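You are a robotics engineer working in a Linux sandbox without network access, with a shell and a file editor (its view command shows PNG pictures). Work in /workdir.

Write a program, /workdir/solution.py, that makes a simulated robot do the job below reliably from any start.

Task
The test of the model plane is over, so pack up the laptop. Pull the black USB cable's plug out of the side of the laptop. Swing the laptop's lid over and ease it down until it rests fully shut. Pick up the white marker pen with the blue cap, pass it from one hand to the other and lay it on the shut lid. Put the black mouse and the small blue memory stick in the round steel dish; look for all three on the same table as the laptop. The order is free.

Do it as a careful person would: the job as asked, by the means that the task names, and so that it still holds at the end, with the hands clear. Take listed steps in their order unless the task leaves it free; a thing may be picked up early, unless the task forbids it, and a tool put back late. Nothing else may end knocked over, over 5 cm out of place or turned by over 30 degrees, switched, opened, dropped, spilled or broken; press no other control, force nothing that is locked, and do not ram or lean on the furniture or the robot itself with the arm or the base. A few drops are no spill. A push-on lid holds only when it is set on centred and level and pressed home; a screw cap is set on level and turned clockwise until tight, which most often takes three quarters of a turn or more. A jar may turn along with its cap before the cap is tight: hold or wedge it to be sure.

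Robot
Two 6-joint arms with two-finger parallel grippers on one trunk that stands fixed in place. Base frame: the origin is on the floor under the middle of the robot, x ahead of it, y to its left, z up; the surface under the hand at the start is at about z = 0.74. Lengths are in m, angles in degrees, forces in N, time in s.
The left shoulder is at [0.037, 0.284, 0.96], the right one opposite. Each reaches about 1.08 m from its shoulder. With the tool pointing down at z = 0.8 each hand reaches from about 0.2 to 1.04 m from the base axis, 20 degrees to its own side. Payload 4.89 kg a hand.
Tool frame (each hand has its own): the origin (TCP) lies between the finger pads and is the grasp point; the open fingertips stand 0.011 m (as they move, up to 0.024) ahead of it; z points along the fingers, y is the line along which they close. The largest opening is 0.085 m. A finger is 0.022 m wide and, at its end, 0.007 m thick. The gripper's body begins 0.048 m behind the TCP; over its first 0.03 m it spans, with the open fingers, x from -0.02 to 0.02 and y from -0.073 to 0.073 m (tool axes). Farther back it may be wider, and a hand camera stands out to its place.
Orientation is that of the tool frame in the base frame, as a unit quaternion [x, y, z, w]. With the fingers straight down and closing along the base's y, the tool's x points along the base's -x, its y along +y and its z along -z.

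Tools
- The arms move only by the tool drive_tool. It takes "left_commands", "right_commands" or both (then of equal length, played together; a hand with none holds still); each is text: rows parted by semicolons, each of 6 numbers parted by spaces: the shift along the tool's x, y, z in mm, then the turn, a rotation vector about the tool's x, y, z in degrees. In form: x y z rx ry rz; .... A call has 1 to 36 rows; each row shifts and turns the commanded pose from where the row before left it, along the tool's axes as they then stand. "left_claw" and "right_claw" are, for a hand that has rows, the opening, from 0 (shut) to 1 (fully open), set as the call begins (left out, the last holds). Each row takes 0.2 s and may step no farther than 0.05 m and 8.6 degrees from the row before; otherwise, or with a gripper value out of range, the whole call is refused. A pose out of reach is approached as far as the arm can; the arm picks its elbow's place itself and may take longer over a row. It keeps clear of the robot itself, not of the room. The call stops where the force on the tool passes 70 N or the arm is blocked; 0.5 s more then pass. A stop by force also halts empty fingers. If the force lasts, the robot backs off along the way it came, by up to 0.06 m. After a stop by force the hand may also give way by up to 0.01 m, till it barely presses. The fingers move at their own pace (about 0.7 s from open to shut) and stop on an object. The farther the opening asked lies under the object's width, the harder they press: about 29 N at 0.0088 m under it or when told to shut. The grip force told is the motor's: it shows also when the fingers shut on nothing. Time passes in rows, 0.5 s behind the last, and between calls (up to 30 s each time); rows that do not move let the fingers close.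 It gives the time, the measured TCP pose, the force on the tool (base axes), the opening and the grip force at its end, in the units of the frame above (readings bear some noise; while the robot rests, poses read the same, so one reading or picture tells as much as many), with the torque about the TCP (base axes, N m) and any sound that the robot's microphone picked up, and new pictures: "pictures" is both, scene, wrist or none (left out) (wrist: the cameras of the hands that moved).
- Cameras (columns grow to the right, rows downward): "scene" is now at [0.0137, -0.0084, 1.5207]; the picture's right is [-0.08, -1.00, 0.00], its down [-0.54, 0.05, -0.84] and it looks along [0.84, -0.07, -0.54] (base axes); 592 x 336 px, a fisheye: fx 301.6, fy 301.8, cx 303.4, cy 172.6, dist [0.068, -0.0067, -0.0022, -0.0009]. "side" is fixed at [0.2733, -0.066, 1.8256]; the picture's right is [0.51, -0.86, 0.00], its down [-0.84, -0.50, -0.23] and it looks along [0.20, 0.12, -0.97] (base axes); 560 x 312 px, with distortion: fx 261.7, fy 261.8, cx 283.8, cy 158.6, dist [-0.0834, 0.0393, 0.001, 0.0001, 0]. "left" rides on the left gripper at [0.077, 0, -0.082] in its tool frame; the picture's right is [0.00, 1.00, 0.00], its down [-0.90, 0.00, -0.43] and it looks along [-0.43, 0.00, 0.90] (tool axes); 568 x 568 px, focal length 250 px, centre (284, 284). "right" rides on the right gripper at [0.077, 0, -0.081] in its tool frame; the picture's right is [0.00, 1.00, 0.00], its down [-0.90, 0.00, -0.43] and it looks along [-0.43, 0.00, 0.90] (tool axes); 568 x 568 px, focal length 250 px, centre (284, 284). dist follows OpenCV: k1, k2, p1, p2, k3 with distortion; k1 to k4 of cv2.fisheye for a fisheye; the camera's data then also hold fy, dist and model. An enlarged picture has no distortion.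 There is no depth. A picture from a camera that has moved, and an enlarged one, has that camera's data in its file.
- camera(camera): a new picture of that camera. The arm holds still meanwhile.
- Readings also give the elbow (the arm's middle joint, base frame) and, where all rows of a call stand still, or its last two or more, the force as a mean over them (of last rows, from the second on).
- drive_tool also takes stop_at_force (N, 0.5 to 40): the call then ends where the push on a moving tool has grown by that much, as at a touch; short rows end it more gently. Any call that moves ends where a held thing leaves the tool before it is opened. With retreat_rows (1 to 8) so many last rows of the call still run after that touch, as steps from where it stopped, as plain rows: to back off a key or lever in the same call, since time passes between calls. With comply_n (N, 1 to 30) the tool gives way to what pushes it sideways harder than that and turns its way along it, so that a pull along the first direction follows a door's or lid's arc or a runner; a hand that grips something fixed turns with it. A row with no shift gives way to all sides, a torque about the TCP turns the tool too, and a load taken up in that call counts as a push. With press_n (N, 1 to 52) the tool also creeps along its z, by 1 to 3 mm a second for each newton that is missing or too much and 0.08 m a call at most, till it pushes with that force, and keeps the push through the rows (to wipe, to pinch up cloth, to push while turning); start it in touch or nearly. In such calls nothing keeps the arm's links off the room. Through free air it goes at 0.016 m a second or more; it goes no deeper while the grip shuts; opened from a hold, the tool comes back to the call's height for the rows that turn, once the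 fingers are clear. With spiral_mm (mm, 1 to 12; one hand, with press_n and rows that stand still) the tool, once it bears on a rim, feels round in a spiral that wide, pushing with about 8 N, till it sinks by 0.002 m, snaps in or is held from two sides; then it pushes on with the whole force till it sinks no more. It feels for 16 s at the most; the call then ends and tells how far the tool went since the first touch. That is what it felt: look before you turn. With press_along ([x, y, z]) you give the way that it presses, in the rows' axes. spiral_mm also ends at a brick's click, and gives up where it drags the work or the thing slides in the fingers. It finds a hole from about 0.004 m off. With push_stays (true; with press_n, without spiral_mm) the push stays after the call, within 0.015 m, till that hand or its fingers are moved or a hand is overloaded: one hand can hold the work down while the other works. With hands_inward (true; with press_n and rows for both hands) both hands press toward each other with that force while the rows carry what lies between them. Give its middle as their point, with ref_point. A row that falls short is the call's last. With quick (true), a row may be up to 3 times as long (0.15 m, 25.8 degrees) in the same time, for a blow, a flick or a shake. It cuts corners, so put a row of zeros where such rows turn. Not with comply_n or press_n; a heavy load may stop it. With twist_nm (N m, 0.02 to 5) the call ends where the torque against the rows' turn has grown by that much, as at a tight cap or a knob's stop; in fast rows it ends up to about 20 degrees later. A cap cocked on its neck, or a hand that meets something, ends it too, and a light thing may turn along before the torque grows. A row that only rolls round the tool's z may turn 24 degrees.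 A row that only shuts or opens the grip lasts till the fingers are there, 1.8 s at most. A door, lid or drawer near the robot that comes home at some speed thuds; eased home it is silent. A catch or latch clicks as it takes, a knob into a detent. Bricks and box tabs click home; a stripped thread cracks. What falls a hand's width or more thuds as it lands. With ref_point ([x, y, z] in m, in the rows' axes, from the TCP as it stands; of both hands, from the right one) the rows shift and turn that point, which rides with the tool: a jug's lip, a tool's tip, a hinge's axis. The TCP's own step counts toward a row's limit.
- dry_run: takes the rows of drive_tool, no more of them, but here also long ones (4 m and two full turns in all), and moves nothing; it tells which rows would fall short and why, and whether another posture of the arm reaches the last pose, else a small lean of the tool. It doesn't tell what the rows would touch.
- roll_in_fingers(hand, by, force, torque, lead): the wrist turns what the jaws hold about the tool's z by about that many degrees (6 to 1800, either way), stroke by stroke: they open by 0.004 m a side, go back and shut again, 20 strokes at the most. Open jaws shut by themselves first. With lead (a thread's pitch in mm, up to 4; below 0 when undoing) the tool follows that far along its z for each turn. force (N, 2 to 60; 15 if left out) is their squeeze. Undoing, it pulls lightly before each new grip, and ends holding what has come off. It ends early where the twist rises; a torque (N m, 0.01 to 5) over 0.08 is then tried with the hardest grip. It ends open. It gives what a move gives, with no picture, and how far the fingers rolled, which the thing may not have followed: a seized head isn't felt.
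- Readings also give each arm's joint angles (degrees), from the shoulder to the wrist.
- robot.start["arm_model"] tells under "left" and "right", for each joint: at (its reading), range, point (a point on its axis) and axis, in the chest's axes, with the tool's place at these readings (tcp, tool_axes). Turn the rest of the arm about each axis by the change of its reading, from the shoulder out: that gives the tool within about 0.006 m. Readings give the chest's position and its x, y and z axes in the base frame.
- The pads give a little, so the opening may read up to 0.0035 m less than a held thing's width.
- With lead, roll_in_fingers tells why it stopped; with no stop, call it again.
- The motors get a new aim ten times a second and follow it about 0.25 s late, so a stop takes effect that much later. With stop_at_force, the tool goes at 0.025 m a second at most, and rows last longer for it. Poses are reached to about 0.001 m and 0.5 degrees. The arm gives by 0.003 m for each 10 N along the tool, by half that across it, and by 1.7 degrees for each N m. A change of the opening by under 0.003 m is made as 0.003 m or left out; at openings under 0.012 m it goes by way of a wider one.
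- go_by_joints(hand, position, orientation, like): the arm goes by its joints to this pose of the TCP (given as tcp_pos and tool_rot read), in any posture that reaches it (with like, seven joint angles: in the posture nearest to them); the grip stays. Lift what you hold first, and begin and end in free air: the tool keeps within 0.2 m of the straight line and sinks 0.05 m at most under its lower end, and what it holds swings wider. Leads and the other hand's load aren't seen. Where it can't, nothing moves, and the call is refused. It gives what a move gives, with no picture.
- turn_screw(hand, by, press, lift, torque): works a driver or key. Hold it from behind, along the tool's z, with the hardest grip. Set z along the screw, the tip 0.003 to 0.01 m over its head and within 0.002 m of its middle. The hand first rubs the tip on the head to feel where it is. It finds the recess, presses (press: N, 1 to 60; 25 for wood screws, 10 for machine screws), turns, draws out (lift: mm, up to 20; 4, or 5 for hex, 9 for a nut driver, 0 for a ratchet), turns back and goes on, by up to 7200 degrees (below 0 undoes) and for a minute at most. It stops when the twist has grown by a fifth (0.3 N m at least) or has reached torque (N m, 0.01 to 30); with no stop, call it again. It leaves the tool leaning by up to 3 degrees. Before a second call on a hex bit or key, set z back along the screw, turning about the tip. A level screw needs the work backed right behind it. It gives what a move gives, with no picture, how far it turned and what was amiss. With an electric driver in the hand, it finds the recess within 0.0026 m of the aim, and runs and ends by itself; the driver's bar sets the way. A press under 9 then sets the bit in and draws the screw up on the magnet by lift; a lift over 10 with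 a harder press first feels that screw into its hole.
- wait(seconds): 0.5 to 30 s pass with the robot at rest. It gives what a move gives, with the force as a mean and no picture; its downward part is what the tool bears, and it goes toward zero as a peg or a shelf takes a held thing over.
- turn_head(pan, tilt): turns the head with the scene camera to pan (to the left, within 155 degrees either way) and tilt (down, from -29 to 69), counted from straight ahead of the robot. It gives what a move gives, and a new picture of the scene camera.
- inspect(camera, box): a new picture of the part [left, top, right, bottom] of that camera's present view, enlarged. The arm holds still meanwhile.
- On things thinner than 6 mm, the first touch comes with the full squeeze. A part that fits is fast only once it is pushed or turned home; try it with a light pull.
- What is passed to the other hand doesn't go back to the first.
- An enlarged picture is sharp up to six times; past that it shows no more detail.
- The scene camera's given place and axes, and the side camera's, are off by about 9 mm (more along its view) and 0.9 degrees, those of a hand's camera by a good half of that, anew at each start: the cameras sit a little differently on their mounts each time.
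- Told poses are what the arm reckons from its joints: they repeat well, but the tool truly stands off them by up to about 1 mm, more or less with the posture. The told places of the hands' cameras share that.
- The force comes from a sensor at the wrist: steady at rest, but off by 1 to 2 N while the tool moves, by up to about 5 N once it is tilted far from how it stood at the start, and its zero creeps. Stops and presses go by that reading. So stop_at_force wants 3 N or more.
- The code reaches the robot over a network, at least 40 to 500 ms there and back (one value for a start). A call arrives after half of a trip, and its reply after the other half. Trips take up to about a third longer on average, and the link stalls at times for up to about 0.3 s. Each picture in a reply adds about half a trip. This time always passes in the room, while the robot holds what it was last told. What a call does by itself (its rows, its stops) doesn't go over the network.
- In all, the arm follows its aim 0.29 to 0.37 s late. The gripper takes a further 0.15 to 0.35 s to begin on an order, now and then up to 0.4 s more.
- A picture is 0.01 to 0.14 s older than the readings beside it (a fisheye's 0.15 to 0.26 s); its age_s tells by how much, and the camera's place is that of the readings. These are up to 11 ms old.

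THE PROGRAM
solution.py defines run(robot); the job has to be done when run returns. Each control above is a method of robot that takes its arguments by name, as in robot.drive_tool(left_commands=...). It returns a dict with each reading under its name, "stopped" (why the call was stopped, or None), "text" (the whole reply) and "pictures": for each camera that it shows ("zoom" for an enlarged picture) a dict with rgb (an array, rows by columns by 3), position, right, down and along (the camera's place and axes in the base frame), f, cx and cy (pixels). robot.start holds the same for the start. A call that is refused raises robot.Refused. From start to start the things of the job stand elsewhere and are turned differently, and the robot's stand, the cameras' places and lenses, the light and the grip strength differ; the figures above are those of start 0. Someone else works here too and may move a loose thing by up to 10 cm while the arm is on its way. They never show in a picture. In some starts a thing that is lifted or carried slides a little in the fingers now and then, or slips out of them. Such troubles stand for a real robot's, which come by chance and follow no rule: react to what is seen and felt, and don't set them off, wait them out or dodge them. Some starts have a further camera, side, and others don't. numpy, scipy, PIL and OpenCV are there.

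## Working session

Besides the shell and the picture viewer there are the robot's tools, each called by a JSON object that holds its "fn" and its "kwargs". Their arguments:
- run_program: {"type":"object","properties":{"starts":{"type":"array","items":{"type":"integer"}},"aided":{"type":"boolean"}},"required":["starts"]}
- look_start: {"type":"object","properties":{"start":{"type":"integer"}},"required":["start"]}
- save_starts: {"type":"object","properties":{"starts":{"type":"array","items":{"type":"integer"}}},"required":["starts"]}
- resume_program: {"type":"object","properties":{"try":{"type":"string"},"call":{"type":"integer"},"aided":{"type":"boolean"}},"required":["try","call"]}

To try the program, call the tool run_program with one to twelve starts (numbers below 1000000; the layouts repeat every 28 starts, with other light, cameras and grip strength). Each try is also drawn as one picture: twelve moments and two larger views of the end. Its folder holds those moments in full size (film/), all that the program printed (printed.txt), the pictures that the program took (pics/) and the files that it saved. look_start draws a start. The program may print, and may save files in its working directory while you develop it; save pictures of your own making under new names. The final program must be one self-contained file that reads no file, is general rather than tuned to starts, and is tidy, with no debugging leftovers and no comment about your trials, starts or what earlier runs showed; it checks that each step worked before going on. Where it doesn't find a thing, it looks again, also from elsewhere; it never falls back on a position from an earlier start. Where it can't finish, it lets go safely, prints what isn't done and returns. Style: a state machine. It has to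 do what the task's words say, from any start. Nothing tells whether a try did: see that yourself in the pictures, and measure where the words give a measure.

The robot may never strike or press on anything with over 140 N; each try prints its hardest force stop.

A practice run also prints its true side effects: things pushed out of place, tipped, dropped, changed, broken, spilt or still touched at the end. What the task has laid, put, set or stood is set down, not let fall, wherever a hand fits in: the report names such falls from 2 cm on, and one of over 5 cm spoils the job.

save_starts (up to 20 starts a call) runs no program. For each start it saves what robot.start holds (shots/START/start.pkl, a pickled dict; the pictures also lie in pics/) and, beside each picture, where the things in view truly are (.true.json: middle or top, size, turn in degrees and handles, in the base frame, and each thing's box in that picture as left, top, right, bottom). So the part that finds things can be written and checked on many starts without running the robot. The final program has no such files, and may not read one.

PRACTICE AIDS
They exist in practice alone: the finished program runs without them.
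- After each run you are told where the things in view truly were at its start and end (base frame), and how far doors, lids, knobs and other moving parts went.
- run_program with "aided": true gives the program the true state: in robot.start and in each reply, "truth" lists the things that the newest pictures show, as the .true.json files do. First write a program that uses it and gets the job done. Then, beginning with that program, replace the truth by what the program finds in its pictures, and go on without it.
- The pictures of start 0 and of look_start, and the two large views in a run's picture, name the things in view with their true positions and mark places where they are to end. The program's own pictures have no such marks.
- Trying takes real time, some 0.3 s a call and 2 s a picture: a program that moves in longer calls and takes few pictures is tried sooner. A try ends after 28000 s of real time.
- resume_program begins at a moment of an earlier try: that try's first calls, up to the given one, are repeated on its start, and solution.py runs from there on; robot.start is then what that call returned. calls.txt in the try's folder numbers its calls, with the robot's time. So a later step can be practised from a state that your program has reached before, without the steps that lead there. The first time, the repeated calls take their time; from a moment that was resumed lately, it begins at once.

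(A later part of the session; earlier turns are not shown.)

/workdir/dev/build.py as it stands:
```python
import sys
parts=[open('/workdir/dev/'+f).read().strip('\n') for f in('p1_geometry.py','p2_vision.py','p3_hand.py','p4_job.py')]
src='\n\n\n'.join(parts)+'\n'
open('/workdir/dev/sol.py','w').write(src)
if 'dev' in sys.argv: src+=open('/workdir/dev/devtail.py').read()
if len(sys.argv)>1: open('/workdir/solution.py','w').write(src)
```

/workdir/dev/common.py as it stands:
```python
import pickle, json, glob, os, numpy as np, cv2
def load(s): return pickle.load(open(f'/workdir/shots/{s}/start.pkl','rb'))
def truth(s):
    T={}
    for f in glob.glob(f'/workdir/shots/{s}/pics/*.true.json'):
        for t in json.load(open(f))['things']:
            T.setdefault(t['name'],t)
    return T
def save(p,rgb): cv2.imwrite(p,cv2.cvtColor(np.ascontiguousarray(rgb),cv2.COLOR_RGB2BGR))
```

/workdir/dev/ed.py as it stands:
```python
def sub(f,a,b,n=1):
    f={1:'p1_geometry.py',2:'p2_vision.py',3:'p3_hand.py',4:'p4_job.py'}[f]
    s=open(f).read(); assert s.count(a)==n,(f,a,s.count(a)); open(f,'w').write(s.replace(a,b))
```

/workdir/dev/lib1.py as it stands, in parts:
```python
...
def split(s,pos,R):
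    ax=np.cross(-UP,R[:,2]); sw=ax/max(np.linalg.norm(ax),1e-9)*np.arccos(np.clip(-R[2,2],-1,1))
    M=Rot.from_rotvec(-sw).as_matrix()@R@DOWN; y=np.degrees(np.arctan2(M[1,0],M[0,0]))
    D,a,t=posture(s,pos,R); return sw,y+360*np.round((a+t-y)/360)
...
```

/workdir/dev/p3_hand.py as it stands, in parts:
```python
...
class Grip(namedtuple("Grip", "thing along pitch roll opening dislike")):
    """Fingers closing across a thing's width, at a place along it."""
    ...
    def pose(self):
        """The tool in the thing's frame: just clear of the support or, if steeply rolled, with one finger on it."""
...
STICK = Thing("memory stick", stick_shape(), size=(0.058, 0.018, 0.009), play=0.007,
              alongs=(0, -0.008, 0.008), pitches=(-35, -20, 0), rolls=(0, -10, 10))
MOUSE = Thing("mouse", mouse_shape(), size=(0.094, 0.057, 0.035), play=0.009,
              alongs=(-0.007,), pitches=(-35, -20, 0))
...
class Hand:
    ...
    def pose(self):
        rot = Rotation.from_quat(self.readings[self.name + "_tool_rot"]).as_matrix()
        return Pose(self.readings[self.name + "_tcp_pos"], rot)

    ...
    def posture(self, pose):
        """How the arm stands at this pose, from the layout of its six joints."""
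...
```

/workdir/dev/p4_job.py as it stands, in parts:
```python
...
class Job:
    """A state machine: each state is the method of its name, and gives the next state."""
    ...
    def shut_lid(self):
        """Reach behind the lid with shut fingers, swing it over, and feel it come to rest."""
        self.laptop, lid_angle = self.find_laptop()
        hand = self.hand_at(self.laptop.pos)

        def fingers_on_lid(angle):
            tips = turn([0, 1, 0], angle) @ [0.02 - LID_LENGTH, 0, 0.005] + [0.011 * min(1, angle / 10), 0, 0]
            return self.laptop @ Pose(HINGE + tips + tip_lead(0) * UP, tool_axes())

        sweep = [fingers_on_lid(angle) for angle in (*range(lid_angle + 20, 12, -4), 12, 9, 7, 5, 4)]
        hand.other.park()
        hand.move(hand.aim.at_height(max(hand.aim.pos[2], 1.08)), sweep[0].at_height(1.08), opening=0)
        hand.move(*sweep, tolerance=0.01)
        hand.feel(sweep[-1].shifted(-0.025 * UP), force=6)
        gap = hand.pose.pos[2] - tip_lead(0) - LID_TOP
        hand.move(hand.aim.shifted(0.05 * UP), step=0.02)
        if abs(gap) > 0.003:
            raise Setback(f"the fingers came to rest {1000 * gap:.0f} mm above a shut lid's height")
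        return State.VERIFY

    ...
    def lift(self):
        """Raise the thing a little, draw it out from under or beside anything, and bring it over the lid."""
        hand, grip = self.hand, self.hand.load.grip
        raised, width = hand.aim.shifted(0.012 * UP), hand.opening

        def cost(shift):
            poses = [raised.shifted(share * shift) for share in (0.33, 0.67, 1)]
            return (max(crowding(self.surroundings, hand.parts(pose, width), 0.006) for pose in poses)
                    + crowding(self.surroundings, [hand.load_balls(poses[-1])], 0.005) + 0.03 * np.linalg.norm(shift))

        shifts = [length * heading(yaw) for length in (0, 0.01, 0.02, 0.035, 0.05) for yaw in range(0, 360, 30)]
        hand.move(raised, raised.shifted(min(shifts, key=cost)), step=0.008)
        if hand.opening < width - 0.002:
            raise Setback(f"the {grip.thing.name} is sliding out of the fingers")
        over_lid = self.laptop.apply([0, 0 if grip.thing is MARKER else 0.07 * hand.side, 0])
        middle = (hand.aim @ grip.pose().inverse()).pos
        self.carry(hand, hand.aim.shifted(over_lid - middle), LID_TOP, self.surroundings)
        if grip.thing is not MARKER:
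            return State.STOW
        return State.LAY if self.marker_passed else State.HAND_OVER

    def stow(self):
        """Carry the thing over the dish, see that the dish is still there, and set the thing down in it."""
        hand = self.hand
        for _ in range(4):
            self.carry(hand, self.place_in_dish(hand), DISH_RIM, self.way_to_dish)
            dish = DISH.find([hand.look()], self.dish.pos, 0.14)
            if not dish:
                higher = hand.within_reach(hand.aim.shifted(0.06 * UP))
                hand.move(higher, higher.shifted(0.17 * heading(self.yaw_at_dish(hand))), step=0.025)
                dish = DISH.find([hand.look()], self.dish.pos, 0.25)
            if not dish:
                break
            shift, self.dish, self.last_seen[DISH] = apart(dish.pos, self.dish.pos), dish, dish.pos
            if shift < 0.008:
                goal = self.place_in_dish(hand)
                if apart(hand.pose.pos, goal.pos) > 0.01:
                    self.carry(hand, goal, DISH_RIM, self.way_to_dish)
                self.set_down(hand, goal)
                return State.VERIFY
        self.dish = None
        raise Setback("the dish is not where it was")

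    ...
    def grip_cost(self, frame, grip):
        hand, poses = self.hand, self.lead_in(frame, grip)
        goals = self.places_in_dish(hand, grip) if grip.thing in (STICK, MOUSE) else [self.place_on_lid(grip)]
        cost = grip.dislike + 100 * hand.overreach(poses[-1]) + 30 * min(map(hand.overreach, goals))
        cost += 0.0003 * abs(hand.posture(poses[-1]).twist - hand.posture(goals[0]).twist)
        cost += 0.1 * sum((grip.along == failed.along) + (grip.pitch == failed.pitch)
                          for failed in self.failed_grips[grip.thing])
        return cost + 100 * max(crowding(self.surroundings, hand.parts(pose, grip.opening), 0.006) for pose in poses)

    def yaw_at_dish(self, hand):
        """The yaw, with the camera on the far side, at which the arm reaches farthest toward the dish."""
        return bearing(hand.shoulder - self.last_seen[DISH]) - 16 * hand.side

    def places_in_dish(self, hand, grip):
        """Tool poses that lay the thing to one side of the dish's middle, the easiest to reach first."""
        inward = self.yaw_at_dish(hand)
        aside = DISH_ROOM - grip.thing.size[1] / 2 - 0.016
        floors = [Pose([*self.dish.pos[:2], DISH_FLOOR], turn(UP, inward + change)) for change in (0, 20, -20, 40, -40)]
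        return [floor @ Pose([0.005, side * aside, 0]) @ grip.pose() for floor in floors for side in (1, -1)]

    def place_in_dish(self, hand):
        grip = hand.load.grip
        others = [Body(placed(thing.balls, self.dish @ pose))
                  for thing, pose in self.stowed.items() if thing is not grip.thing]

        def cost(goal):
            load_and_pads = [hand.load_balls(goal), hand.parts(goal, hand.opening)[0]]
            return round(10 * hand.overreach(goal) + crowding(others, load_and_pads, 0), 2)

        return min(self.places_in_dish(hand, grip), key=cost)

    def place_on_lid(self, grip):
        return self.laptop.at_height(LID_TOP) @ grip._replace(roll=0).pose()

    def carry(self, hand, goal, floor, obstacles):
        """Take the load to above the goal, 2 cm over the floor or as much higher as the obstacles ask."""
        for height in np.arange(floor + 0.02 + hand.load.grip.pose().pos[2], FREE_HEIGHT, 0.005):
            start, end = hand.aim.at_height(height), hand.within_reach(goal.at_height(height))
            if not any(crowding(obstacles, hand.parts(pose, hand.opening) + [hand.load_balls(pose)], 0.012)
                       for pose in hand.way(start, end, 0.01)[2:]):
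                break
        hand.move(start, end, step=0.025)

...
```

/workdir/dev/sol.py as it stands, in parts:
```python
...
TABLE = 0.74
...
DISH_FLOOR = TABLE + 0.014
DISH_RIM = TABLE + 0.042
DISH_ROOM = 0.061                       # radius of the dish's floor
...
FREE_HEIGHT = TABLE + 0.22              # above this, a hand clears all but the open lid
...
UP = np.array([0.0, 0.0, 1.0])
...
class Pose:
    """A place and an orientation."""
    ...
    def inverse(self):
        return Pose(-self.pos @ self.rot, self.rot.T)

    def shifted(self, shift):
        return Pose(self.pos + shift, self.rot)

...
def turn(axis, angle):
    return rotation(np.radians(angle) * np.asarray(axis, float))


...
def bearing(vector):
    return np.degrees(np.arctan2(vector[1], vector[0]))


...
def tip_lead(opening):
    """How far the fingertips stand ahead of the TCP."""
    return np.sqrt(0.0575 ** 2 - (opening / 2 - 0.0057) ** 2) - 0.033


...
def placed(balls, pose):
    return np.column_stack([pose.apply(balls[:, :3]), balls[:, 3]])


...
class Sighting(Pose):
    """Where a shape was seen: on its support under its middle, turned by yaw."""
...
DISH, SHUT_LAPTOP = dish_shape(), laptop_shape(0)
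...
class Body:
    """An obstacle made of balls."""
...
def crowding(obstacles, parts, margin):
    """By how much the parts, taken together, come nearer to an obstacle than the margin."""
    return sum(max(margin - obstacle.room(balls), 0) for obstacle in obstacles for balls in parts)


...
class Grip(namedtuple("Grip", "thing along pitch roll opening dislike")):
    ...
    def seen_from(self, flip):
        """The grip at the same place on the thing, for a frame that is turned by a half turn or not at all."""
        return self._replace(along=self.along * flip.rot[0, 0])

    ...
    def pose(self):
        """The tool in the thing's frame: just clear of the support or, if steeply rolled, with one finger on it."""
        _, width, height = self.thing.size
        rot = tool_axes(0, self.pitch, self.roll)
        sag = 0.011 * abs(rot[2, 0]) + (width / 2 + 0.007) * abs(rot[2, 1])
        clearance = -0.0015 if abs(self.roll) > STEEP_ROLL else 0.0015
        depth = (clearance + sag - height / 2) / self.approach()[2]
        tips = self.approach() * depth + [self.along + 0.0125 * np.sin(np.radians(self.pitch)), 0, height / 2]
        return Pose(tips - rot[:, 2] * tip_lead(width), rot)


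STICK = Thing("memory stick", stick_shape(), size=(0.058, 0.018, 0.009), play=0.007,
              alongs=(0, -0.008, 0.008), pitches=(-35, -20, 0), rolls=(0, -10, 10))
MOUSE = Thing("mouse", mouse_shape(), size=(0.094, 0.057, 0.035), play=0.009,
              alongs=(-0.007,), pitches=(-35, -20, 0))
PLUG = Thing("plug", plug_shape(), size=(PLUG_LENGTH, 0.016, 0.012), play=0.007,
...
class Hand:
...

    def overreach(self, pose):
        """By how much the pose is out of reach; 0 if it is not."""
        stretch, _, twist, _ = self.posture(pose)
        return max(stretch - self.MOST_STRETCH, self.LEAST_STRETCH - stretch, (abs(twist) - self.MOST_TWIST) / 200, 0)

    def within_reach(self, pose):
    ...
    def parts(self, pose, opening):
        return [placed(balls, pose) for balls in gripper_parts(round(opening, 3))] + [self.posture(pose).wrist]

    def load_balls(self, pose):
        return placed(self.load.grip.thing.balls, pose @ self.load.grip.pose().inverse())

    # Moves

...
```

View /workdir/runs/013_start167/film.png

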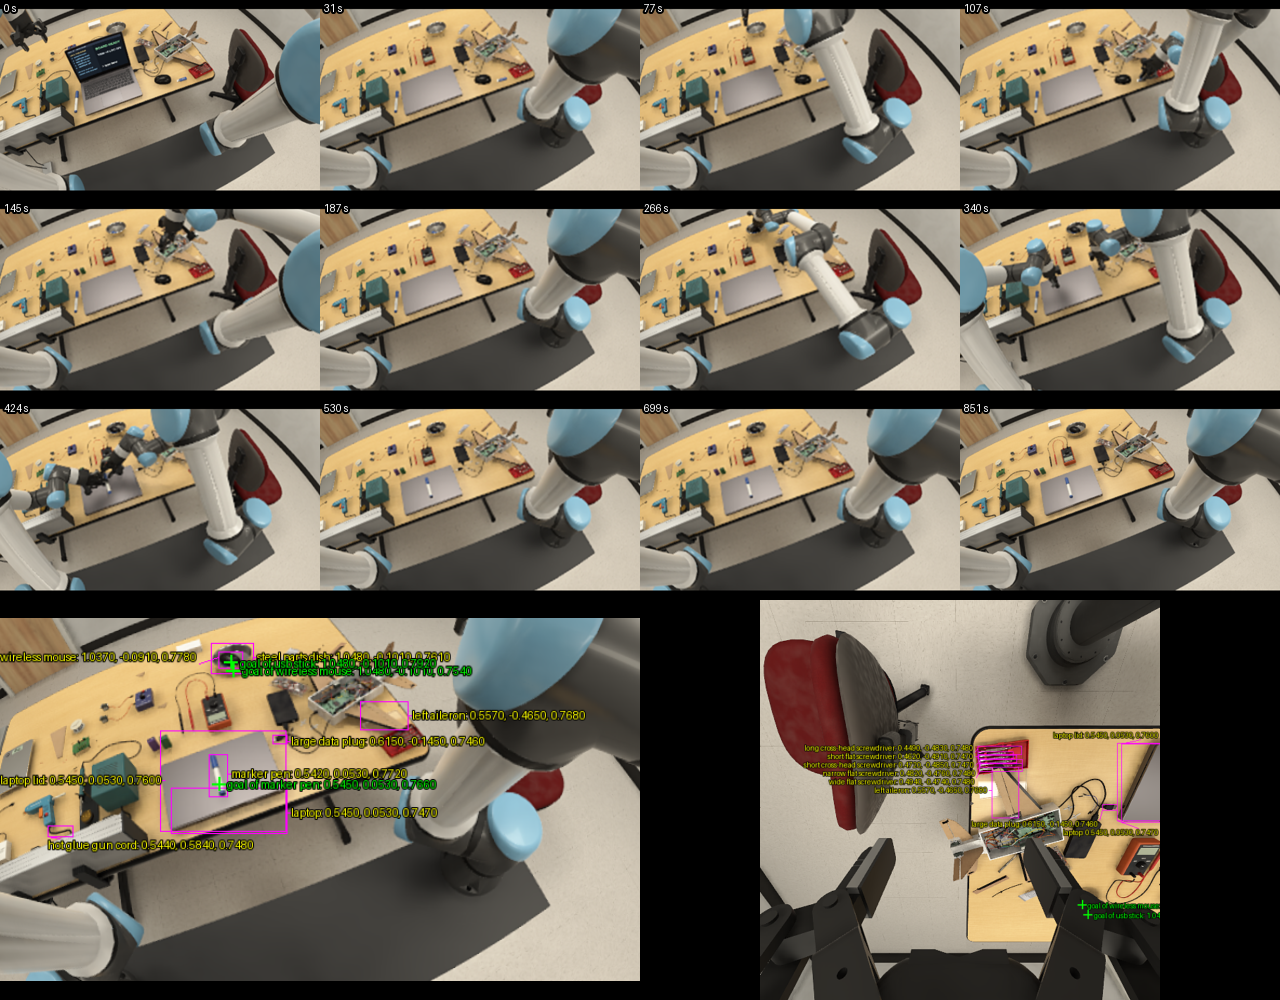

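```bash
cd /workdir/dev && ls /workdir/shots | wc -l && cat > t26.py <<'E'
from rep import *
import json
class R: 
    start={'pictures':{n:{'rgb':np.full((50,50,3),[200,170,120],np.uint8)} for n in('left','right')}}
rd={n+k:v for n in('left','right') for k,v in(('_tcp_pos',[.5,0,1]),('_tool_rot',[0,1,0,0]))}
h=Hand(R,'right',rd); seen={}
for f in glob.glob('/workdir/shots/*/pics/*.true.json'):
    s=int(f.split('/')[3]); d=json.load(open(f))
    items=d if isinstance(d,list) else d.get('things',d)
    for it in (items if isinstance(items,list) else [dict(name=k,**v) for k,v in items.items()]):
        if it['name']=='steel parts dish': seen[s%28]=it['middle']
for l,m in sorted(seen.items()):
    out=[]
    for pitch in(-35,-45):
        yaw=bearing(h.shoulder-np.array(m))+16
        for th,along in((STICK,0),(MOUSE,-0.007)):
            g=Grip(th,along,pitch,0,0,0); aside=DISH_ROOM-th.size[1]/2-0.016
            out.append('%s'%[round(1000*(h.MOST_STRETCH-h.posture(Pose([*m[:2],DISH_FLOOR+0.045],turn(UP,yaw))@Pose([0.005,sd*aside,0])@g.pose()).stretch)) for sd in(1,-1)])
    print(l,m[:2],*out)
E
python3 t26.py; python3 - <<'E'
import pickle
for r,cs in (('013_start177',(96,97)),('013_start167',(98,136,137))):
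    L=pickle.load(open(f'/workdir/runs/{r}/log.pkl','rb'))
    for c in cs: print(r,c,L[c][1],'\n',L[c][2]['text'][:900],'\n')
E
```

```text
40
013_start177 96 {'right_commands': '3.444 0.001 -4.913 0.000 0.000 0.000;3.444 0.001 -4.913 0.000 0.000 0.000;0.000 0.000 0.000 0.000 0.000 0.000'} 
 t: 174.4
left_tcp_pos: [0.4501, 0.5796, 1.1213]
left_tool_rot: [0.0, 1.0, 0.002, 0.001]
left_ft_force: [0.5, -0.2, -0.8]
left_ft_torque: [0.05, 0.07, 0.0]
left_gripper_width: 0.0852
left_grip_force: 0.1
left_joint angles: [-40.8, -12.6, 0.0, 104.4, 91.9, 90.1, -40.7]
left_elbow: [-0.006, 0.354, 1.3749]
right_tcp_pos: [0.4831, -0.1993, 0.7777]
right_tool_rot: [0.789, 0.535, 0.251, -0.169]
right_ft_force: [0.9, 0.8, -2.5]
right_ft_torque: [0.01, 0.13, 0.06]
right_gripper_width: 0.0572
right_grip_force: 41.1
right_joint angles: [-6.7, 25.9, 0.0, 143.2, 179.6, 56.2, 108.2]
right_elbow: [0.2449, -0.4351, 1.342]
right joints allow a turn about the tool's z of: [60.0, -280.0]
chest position: [-0.0, 0.0, 0.96]
chest axes: [[1.0, 0.0, -0.0001], [0.0, 1.0, 0.0], [0.0001, 0.0, 1.0]]
head pan, tilt: [-16.8, 42.1] 

013_start177 97 {'right_commands': '8.573 0.008 -12.215 -0.000 0.000 0.000;8.573 0.008 -12.215 0.000 0.000 0.000;18.399 -2.626 12.912 -0.000 0.000 0.000;18.399 -2.626 12.912 0.000 0.000 0.000;18.399 -2.626 12.912 0.000 0.000 0.000;18.399 -2.626 12.912 0.000 0.000 0.000;18.399 -2.626 12.912 0.000 -0.000 -0.000;18.399 -2.626 12.912 0.000 0.000 0.000;18.399 -2.626 12.912 0.000 0.000 0.000;18.399 -2.626 12.912 0.000 0.000 0.000;18.399 -2.626 12.912 0.000 0.000 0.000;18.399 -2.626 12.912 0.000 0.000 0.000'} 
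 t: 176.3
left_tcp_pos: [0.4498, 0.5798, 1.1214]
left_tool_rot: [0.0, 1.0, 0.002, 0.001]
left_ft_force: [-0.3, 0.3, -0.3]
left_ft_torque: [-0.03, -0.02, -0.01]
left_gripper_width: 0.0852
left_grip_force: 0.1
left_joint angles: [-40.8, -12.6, 0.0, 104.4, 91.9, 90.1, -40.7]
left_elbow: [-0.006, 0.354, 1.3749]
right_tcp_pos: [0.4971, -0.1498, 0.8076]
right_tool_rot: [0.79, 0.533, 0.249, -0.171]
right_ft_force: [1.0, 1.1, -0.8]
right_ft_torque: [-0.05, 0.15, 0.09]
right_gripper_width: 0.0
right_grip_force: 32.0
right_joint angles: [1.0, 23.1, 0.0, 138.3, 176.6, 57.9, 117.4]
right_elbow: [0.227, -0.41, 1.351]
right joints allow a turn about the tool's z of: [50.0, -290.0]
chest position: [-0.0001, 0.0, 0.96]
chest axes: [[1.0, 0.0, 0.0001], [0.0, 1.0, 0.0], [-0.0001, 0.0, 1.0]]
head pan, tilt: [-16.8, 42.1]
stopped in row 5 (right hand): the held thing left the tool; the commanded pose is now  

013_start167 98 {'right_commands': '8.699 0.011 -12.408 0.000 -0.000 0.000;8.699 0.011 -12.408 0.000 0.000 0.000;18.363 -3.113 12.871 -0.000 -0.000 0.000;18.363 -3.113 12.871 0.000 0.000 0.000;18.363 -3.113 12.871 0.000 0.000 0.000;18.363 -3.113 12.871 -0.000 0.000 -0.000;18.363 -3.113 12.871 0.000 0.000 0.000;18.363 -3.113 12.871 0.000 0.000 -0.000;18.363 -3.113 12.871 -0.000 0.000 0.000;18.363 -3.113 12.871 0.000 0.000 0.000;18.363 -3.113 12.871 0.000 0.000 0.000;18.363 -3.113 12.871 0.000 0.000 0.000'} 
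 t: 176.4
left_tcp_pos: [0.4497, 0.5793, 1.1208]
left_tool_rot: [-0.001, 1.0, 0.002, 0.002]
left_ft_force: [-0.1, -0.4, 0.1]
left_ft_torque: [0.02, -0.01, 0.0]
left_gripper_width: 0.0852
left_grip_force: 0.1
left_joint angles: [-40.8, -12.8, 0.0, 104.6, 92.1, 90.0, -40.7]
left_elbow: [-0.0071, 0.353, 1.3739]
right_tcp_pos: [0.4965, -0.1977, 0.8066]
right_tool_rot: [0.794, 0.53, 0.247, -0.168]
right_ft_force: [-0.4, 0.4, -1.3]
right_ft_torque: [0.05, -0.1, -0.02]
right_gripper_width: 0.0173
right_grip_force: 0.1
right_joint angles: [-5.9, 20.5, 0.0, 140.8, 172.3, 56.9, 109.9]
right_elbow: [0.2089, -0.4289, 1.3579]
right joints allow a turn about the tool's z of: [60.0, -280.0]
chest position: [-0.0, -0.0001, 0.96]
chest axes: [[1.0, -0.0001, 0.0], [0.0001, 1.0, 0.0002], [0.0, -0.0002, 1.0]]
head pan, tilt: [-23.2, 59.5]
stopped in row 5 (right hand): the held thing left the tool; the comma 

013_start167 136 {'right_commands': '0.059 0.000 -0.085 0.000 -0.000 -0.000;-0.155 -0.561 -0.108 0.414 -0.187 6.533;-0.218 -0.541 -0.104 0.391 -0.231 6.533;-0.278 -0.513 -0.099 0.363 -0.273 6.533;-0.335 -0.478 -0.095 0.330 -0.311 6.533;-0.388 -0.438 -0.090 0.294 -0.346 6.533;-0.436 -0.391 -0.085 0.253 -0.376 6.533;-0.478 -0.339 -0.081 0.210 -0.402 6.533;-0.514 -0.283 -0.076 0.164 -0.423 6.533;-0.544 -0.223 -0.071 0.117 -0.439 6.533;-0.566 -0.160 -0.067 0.067 -0.449 6.533;-0.581 -0.094 -0.062 0.017 -0.453 6.533;-0.589 -0.027 -0.058 -0.033 -0.453 6.533;-0.588 0.040 -0.053 -0.083 -0.446 6.533;-0.580 0.107 -0.048 -0.132 -0.434 6.533;-0.565 0.172 -0.044 -0.179 -0.417 6.533;-0.542 0.235 -0.039 -0.224 -0.395 6.533;-0.512 0.296 -0.034 -0.266 -0.367 6.533;-0.475 0.352 -0.030 -0.305 -0.336 6.533;-0.432 0.404 -0.025 -0.340 -0.300 6.533;-0.383 0.451 -0.020 -0.372 -0.260 6.533;-0.330 0.491 -0.016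 -0.398 -0.218 6.533;-0.272 0.526 -0.011 -0.420 -0.172 6.533;-0.210 0.553 -0.006 -0.436 -0.125 6.533;-0.146 0.574 -0.001 -0.447 -0.076 6.533;-0.080 0.587 0.003 -0.453 -0.026 6.533;-0.012 0.592 0.008 -0.453 0.024 6.533;0.055 0.589 0.013 -0.448 0.074 6.533;0.122 0.579 0.017 -0.437 0.123 6.533;0.187 0.561 0.022 -0.420 0.171 6.533;0.249 0.536 0.027 -0.399 0.216 6.533;0.309 0.504 0.031 -0.372 0.259 6.533;0.364 0.466 0.036 -0.341 0.299 6.533;0.414 0.421 0.041 -0.306 0.335 6.533;0.459 0.371 0.045 -0.267 0.367 6.533;0.498 0.316 0.050 -0.225 0.394 6.533'} 
 t: 258.0
left_tcp_pos: [0.4497, 0.5797, 1.1206]
left_tool_rot: [-0.001, 1.0, 0.002, 0.002]
left_ft_force: [0.0, -0.3, 0.3]
left_ft_torque: [-0.01, 0.0, 0.0]
left_gripper_width: 0.0852
left_grip_force: 0.2
left_joint angles: [-40.8, -12.8, 0.0, 104.6, 92.1, 90.0, -40.7]
left_elbow: [-0.007, 0.353, 1.3739]
right_tcp_pos: [1.0405, -0.0973, 0.8258]
right_tool_rot: [0.403, 0.869, 0.211, 0.194]
right_ft_force: [0.3, 0.5, -2.6]
right_ft_torque: [-0.02, -0.08, -0.01]
right_gripper_width: 0.0569
right_grip_force: 29.2
right_joint angles: [9.0, 79.8, 0.0, 19.2, 131.5, 82.6, 60.9]
right_elbow: [0.4721, -0.3478, 1.035]
right joints allow a turn about the tool's z of: [110.0, -230.0]
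chest position: [-0.0, 0.0001, 0.96]
chest axes: [[1.0, 0.0, 0.0], [0.0, 1.0, 0.0], [0.0, 0.0, 1.0]]
head pan, tilt: [-23.2, 59.5] 

013_start167 137 {'right_commands': '0.530 0.257 0.055 -0.180 0.416 6.533;0.556 0.195 0.059 -0.133 0.434 6.533;0.574 0.130 0.064 -0.084 0.446 6.533;0.584 0.064 0.069 -0.034 0.452 6.533;0.587 -0.003 0.073 0.016 0.453 6.533;0.583 -0.070 0.078 0.066 0.449 6.533;0.570 -0.135 0.083 0.115 0.439 6.533;0.551 -0.199 0.087 0.163 0.423 6.533;0.524 -0.260 0.092 0.209 0.403 6.533;0.490 -0.318 0.096 0.252 0.377 6.533;0.450 -0.371 0.101 0.292 0.347 6.533;0.404 -0.419 0.106 0.329 0.313 6.533;0.354 -0.462 0.110 0.362 0.274 6.533;0.298 -0.498 0.115 0.390 0.233 6.533;0.239 -0.528 0.119 0.413 0.188 6.533'} 
 t: 261.7
left_tcp_pos: [0.4496, 0.5796, 1.1206]
left_tool_rot: [-0.001, 1.0, 0.002, 0.002]
left_ft_force: [-0.1, -0.4, 0.3]
left_ft_torque: [0.01, 0.0, -0.01]
left_gripper_width: 0.0852
left_grip_force: 0.1
left_joint angles: [-40.8, -12.8, 0.0, 104.6, 92.1, 90.0, -40.7]
left_elbow: [-0.007, 0.353, 1.3739]
right_tcp_pos: [1.0383, -0.0883, 0.8266]
right_tool_rot: [0.912, 0.28, 0.288, -0.087]
right_ft_force: [-0.1, 0.4, -2.9]
right_ft_torque: [0.03, -0.14, -0.01]
right_gripper_width: 0.0559
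right_grip_force: 27.3
right_joint angles: [7.9, 79.9, 0.0, 19.5, 131.5, 75.5, 158.0]
right_elbow: [0.4729, -0.3559, 1.0349]
right joints allow a turn about the tool's z of: [10.0, -330.0]
chest position: [-0.0, 0.0001, 0.96]
chest axes: [[1.0, 0.0, 0.0], [0.0, 1.0, 0.0], [0.0, 0.0, 1.0]]
head pan, tilt: [-23.2, 59.5] 
Traceback (most recent call last):
  File "/workdir/dev/t26.py", line 11, in <module>
    if it['name']=='steel parts dish': seen[s%28]=it['middle']
                                                  ~~^^^^^^^^^^
KeyError: 'middle'
```

```bash
cd /workdir/dev && f=$(ls /workdir/shots/0/pics/*scene.true.json); python3 -c "
import json;d=json.load(open('$f'));print(type(d)); print([x for x in (d if isinstance(d,list) else d.get('things',d)) if 'dish' in str(x)][:3])"; sed -i "s/if it\['name'\]=='steel parts dish': seen\[s%28\]=it\['middle'\]/if 'dish' in it['name']: seen[s%28]=it.get('middle') or it.get('top') or it.get('pos')/" t26.py; python3 t26.py
```

```text
<class 'dict'>
[{'name': 'dish', 'top': [0.91, -0.065, 0.754], 'size': [0.094, 0.094], 'yaw': 90.0}, {'name': 'steel parts dish', 'centre': [0.91, -0.065, 0.761], 'size': [0.15, 0.146, 0.042], 'yaw': 90.0, 'tilt': 0, 'foot_top_z': [0.74, 0.782], 'box': [279, 199, 318, 226]}]Traceback (most recent call last):
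  File "/workdir/dev/t26.py", line 15, in <module>
    yaw=bearing(h.shoulder-np.array(m))+16
                ~~~~~~~~~~^~~~~~~~~~~~
TypeError: unsupported operand type(s) for -: 'float' and 'NoneType'
```

```bash
cd /workdir/dev && sed -i "s/or it.get('pos')/or it.get('centre')/" t26.py; python3 t26.py
```

```text
0 [0.91, -0.065] [119, 142] [117, 127] [141, 165] [138, 149]
1 [0.926, -0.055] [100, 123] [98, 108] [122, 146] [119, 130]
2 [0.925, -0.108] [121, 144] [118, 129] [143, 166] [140, 150]
3 [0.96, -0.065] [72, 95] [70, 80] [94, 117] [91, 102]
4 [0.967, -0.018] [47, 70] [45, 55] [69, 92] [66, 76]
5 [0.91, -0.065] [119, 142] [117, 127] [141, 165] [138, 149]
6 [0.935, -0.044] [88, 110] [85, 95] [110, 133] [106, 117]
7 [0.978, -0.107] [70, 92] [67, 78] [92, 115] [89, 99]
8 [1.037, -0.05] [-6, 16] [-9, 2] [16, 39] [13, 23]
9 [1.022, -0.052] [9, 31] [6, 17] [31, 54] [28, 38]
10 [0.959, -0.116] [91, 114] [88, 99] [113, 136] [110, 120]
11 [0.994, -0.068] [41, 64] [39, 49] [63, 86] [60, 70]
12 [0.899, -0.001] [102, 125] [100, 110] [124, 148] [121, 132]
13 [0.954, -0.02] [60, 83] [58, 68] [82, 105] [79, 89]
14 [1.025, -0.096] [21, 44] [19, 29] [43, 66] [40, 50]
15 [1.002, -0.063] [32, 54] [29, 39] [54, 77] [51, 61]
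16 [0.86, -0.065] [166, 189] [163, 174] [188, 211] [185, 196]
17 [1.025, -0.052] [6, 29] [4, 14] [28, 51] [25, 35]
18 [1.005, -0.045] [22, 45] [20, 30] [44, 67] [41, 51]
19 [0.96, -0.065] [72, 95] [70, 80] [94, 117] [91, 102]
20 [0.945, -0.053] [82, 104] [79, 90] [104, 127] [101, 111]
21 [0.946, -0.009] [63, 86] [60, 71] [85, 108] [82, 92]
22 [0.917, -0.051] [107, 130] [105, 115] [129, 152] [126, 137]
23 [0.96, -0.065] [72, 95] [70, 80] [94, 117] [91, 102]
24 [0.964, -0.058] [66, 88] [63, 74] [88, 111] [85, 95]
25 [0.98, -0.087] [61, 84] [59, 69] [83, 106] [80, 90]
26 [0.993, -0.064] [41, 63] [38, 48] [63, 86] [59, 70]
27 [1.048, -0.101] [1, 23] [-2, 8] [23, 45] [19, 30]
```

```bash
cd /workdir/dev && python3 - <<'E'
from ed import sub
s=open('p4_job.py').read()
a=s.index('    def places_in_dish(self, hand, grip):'); b=s.index('    def place_on_lid(self, grip):')
s=s[:a]+'''    def place_in_dish(self, hand, grip):
        """The tool pose that lays the thing to one side of the dish's middle, within reach and clear of the rest."""
        aside = DISH_ROOM - grip.thing.size[1] / 2 - 0.016
        floors = [Pose([*self.dish.pos[:2], DISH_FLOOR], turn(UP, self.yaw_at_dish(hand) - change * hand.side))
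                  for change in (0, 20, 40)]
        others = [Body(placed(thing.balls, self.dish @ pose))
                  for thing, pose in self.stowed.items() if thing is not grip.thing]

        def cost(goal):
            load_and_pads = [grip.load_balls(goal), hand.parts(goal, grip.thing.size[1])[0]]
            return round(hand.overreach(goal) + 3 * crowding(others, load_and_pads, 0), 3)

        return min((floor @ Pose([0.005, side * aside, 0]) @ grip.pose() for floor in floors for side in (1, -1)),
                   key=cost)

'''+s[b:]
open('p4_job.py','w').write(s)
sub(4,'''        goals = self.places_in_dish(hand, grip) if grip.thing in (STICK, MOUSE) else [self.place_on_lid(grip)]
        cost = grip.dislike + 100 * hand.overreach(poses[-1]) + 30 * min(map(hand.overreach, goals))
        cost += 0.0003 * abs(hand.posture(poses[-1]).twist - hand.posture(goals[0]).twist)
''','''        goal = self.place_in_dish(hand, grip) if grip.thing in (STICK, MOUSE) else self.place_on_lid(grip)
        cost = grip.dislike + 100 * hand.overreach(poses[-1]) + 30 * hand.overreach(goal.shifted(0.08 * UP))
        cost += 0.0003 * abs(hand.posture(poses[-1]).twist - hand.posture(goal).twist)
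''')
sub(4,'''        hand = self.hand
        for _ in range(4):
            self.carry(hand, self.place_in_dish(hand), DISH_RIM, self.way_to_dish)''','''        hand, grip = self.hand, self.hand.load.grip
        for _ in range(4):
            self.carry(hand, self.place_in_dish(hand, grip), DISH_RIM, self.way_to_dish)''')
sub(4,"goal = self.place_in_dish(hand)\n","goal = self.place_in_dish(hand, grip)\n")
sub(4,"[hand.load_balls(poses[-1])]","[grip.load_balls(poses[-1])]")
sub(4,'''        for height in np.arange(floor + 0.02 + hand.load.grip.pose().pos[2], FREE_HEIGHT, 0.005):''','''        grip = hand.load.grip
        for height in np.arange(floor + 0.02 + grip.pose().pos[2], FREE_HEIGHT, 0.005):''')
sub(4,"[hand.load_balls(pose)]","[grip.load_balls(pose)]")
sub(3,'''    def load_balls(self, pose):
        return placed(self.load.grip.thing.balls, pose @ self.load.grip.pose().inverse())

''','')
sub(3,'''        return Pose(tips - rot[:, 2] * tip_lead(width), rot)
''','''        return Pose(tips - rot[:, 2] * tip_lead(width), rot)

    def load_balls(self, tool):
        return placed(self.thing.balls, tool @ self.pose().inverse())
''')
sub(3,"alongs=(0, -0.008, 0.008), pitches=(-35, -20, 0)","alongs=(0, -0.008, 0.008), pitches=(-35, -45, -20, 0)")
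sub(3,"alongs=(-0.007,), pitches=(-35, -20, 0)","alongs=(-0.007,), pitches=(-35, -45, -20, 0)")
E
python3 build.py dev && awk 'length>120' sol.py | wc -l; grep -n "load_balls\|places_in_dish" sol.py
cat > t27.py <<'E'
from rep import *
class R: 
    start={'pictures':{n:{'rgb':np.full((50,50,3),[200,170,120],np.uint8)} for n in('left','right')}}
    Refused=Exception
R.start.update({n+k:v for n in('left','right') for k,v in(('_tcp_pos',[.5,0,1]),('_tool_rot',[0,1,0,0]))})
for m in ([0.86,-0.065],[0.96,-0.065],[1.025,-0.096],[1.025,-0.052],[1.037,-0.05],[1.048,-0.101],[1.07,-0.03],[0.9,-0.3]):
  for hn in('right','left'):
    j=Job(R); h=j.hand=getattr(j,hn); j.dish=Sighting([m[0],m[1]*-h.side,TABLE],0,1); j.last_seen[DISH]=j.dish.pos; out=[]
    for th,seen in((STICK,Sighting([0.45,0.29*h.side,TABLE],90,1)),(MOUSE,Sighting([0.486,0.19*h.side,TABLE],69,1))):
        t=time.time()
        flips=[Pose(rot=turn(UP,y)) for y in(0,180)]
        flip,g=min([(f,g.seen_from(f)) for f in flips for g in th.grips],key=lambda w:j.grip_cost(seen@w[0],w[1]))
        goal=j.place_in_dish(h,g); fr=goal@g.pose().inverse(); j.stowed[th]=j.dish.inverse()@fr
        out.append('%s p%d at %s twist %.0f->%.0f over %.3f (%.1fs)'%(th.name[:5],g.pitch,(1000*(fr.pos-j.dish.pos))[:2].round(),h.posture(seen@flip@g.pose()).twist,h.posture(goal).twist,h.overreach(goal),time.time()-t))
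    print(m,hn[0],*out,sep=' | ')
E
python3 t27.py
```

```text
0
577:    def load_balls(self, tool):
979:                    + crowding(self.surroundings, [grip.load_balls(poses[-1])], 0.005) + 0.03 * np.linalg.norm(shift))
1176:            load_and_pads = [grip.load_balls(goal), hand.parts(goal, grip.thing.size[1])[0]]
1190:            if not any(crowding(obstacles, hand.parts(pose, hand.opening) + [grip.load_balls(pose)], 0.012)
[0.86, -0.065] | r | memor p-35 at [ 19. -31.] twist -63->-153 over 0.000 (0.2s) | mouse p-35 at [-14.   9.] twist -107->-156 over 0.000 (0.0s)
[0.86, -0.065] | l | memor p-35 at [-27. -24.] twist 63->157 over 0.000 (0.2s) | mouse p-35 at [ 7. 16.] twist 61->154 over 0.000 (0.0s)
[0.96, -0.065] | r | memor p-35 at [ 18. -32.] twist -63->-154 over 0.000 (0.2s) | mouse p-35 at [-14.  10.] twist -107->-157 over 0.000 (0.0s)
[0.96, -0.065] | l | memor p-35 at [-26. -26.] twist 63->158 over 0.000 (0.2s) | mouse p-35 at [ 6. 16.] twist 61->156 over 0.000 (0.0s)
[1.025, -0.096] | r | memor p-35 at [ 16. -32.] twist -63->-155 over 0.000 (0.2s) | mouse p-35 at [-13.  11.] twist -107->-158 over 0.000 (0.0s)
[1.025, -0.096] | l | memor p-35 at [-25. -27.] twist 63->159 over 0.000 (0.2s) | mouse p-35 at [ 5. 16.] twist 61->156 over 0.000 (0.0s)
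[1.025, -0.052] | r | memor p-35 at [ 18. -32.] twist -63->-155 over 0.000 (0.2s) | mouse p-35 at [-14.  10.] twist -107->-158 over 0.000 (0.0s)
[1.025, -0.052] | l | memor p-35 at [-26. -26.] twist 63->159 over 0.000 (0.2s) | mouse p-35 at [ 6. 16.] twist 61->156 over 0.000 (0.0s)
[1.037, -0.05] | r | memor p-35 at [-26.  26.] twist -63->-159 over 0.000 (0.2s) | mouse p-35 at [  6. -16.] twist -107->-156 over 0.000 (0.0s)
[1.037, -0.05] | l | memor p-35 at [-26. -26.] twist 63->159 over 0.000 (0.2s) | mouse p-35 at [ 6. 16.] twist -79->156 over 0.000 (0.0s)
[1.048, -0.101] | r | memor p-35 at [ 16. -33.] twist -63->-155 over 0.000 (0.2s) | mouse p-35 at [-13.  11.] twist -107->-158 over 0.000 (0.0s)
[1.048, -0.101] | l | memor p-35 at [-24. -27.] twist 63->159 over 0.000 (0.2s) | mouse p-35 at [ 5. 16.] twist -79->156 over 0.000 (0.0s)
[1.07, -0.03] | r | memor p-45 at [-26.  26.] twist -54->-161 over 0.003 (0.2s) | mouse p-45 at [  6. -16.] twist -102->-159 over 0.015 (0.0s)
[1.07, -0.03] | l | memor p-45 at [-26. -26.] twist 54->161 over 0.003 (0.2s) | mouse p-45 at [ 6. 16.] twist -72->159 over 0.015 (0.0s)
[0.9, -0.3] | r | memor p-35 at [ 10. -35.] twist -63->-152 over 0.000 (0.2s) | mouse p-35 at [-11.  13.] twist -107->-155 over 0.000 (0.0s)
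[0.9, -0.3] | l | memor p-35 at [-19. -31.] twist 63->157 over 0.000 (0.2s) | mouse p-35 at [ 2. 17.] twist 61->154 over 0.000 (0.0s)
```

```bash
cd /workdir/dev && python3 - <<'E'
from ed import sub
sub(4,"30 * hand.overreach(goal.shifted(0.08 * UP))","30 * hand.overreach(goal, spare=0.01)")
sub(4,'''        return min((floor @ Pose([0.005, side * aside, 0]) @ grip.pose() for floor in floors for side in (1, -1)),
                   key=cost)
''','''        spots = [Pose([0.005, side * aside, 0]) for side in (-hand.side, hand.side)]
        return min((floor @ spot @ grip.pose() for floor in floors for spot in spots), key=cost)
''')
sub(3,'''    def overreach(self, pose):
        """By how much the pose is out of reach; 0 if it is not."""
        stretch, _, twist, _ = self.posture(pose)
        return max(stretch - self.MOST_STRETCH, self.LEAST_STRETCH - stretch, (abs(twist) - self.MOST_TWIST) / 200, 0)
''','''    def overreach(self, pose, spare=0.0):
        """By how much the pose is out of reach, with this much to spare; 0 if it is not."""
        stretch, _, twist, _ = self.posture(pose)
        return max(stretch + spare - self.MOST_STRETCH, self.LEAST_STRETCH - stretch,
                   (abs(twist) - self.MOST_TWIST) / 200, 0)
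''')
E
python3 build.py dev && awk 'length>120' sol.py | wc -l; python3 t27.py | grep " r "
```

```text
0
[0.86, -0.065] | r | memor p-35 at [ 19. -31.] twist -63->-153 over 0.000 (0.1s) | mouse p-35 at [-14.   9.] twist -107->-156 over 0.000 (0.0s)
[0.96, -0.065] | r | memor p-35 at [ 18. -32.] twist -63->-154 over 0.000 (0.1s) | mouse p-35 at [-14.  10.] twist -107->-157 over 0.000 (0.0s)
[1.025, -0.096] | r | memor p-35 at [ 16. -32.] twist -63->-155 over 0.000 (0.3s) | mouse p-35 at [-13.  11.] twist -107->-158 over 0.000 (0.0s)
[1.025, -0.052] | r | memor p-35 at [ 18. -32.] twist -62->-155 over 0.000 (0.1s) | mouse p-35 at [-14.  10.] twist -107->-158 over 0.000 (0.0s)
[1.037, -0.05] | r | memor p-35 at [-26.  26.] twist -63->-159 over 0.000 (0.1s) | mouse p-45 at [  6. -16.] twist -102->-158 over 0.000 (0.0s)
[1.048, -0.101] | r | memor p-35 at [-24.  27.] twist -65->-159 over 0.000 (0.2s) | mouse p-35 at [  5. -16.] twist -107->-156 over 0.000 (0.0s)
[1.07, -0.03] | r | memor p-45 at [-26.  26.] twist -47->-156 over 0.000 (0.2s) | mouse p-45 at [  6. -16.] twist -102->-159 over 0.015 (0.0s)
[0.9, -0.3] | r | memor p-35 at [ 10. -35.] twist -63->-152 over 0.000 (0.2s) | mouse p-35 at [-11.  13.] twist -107->-155 over 0.000 (0.0s)
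```

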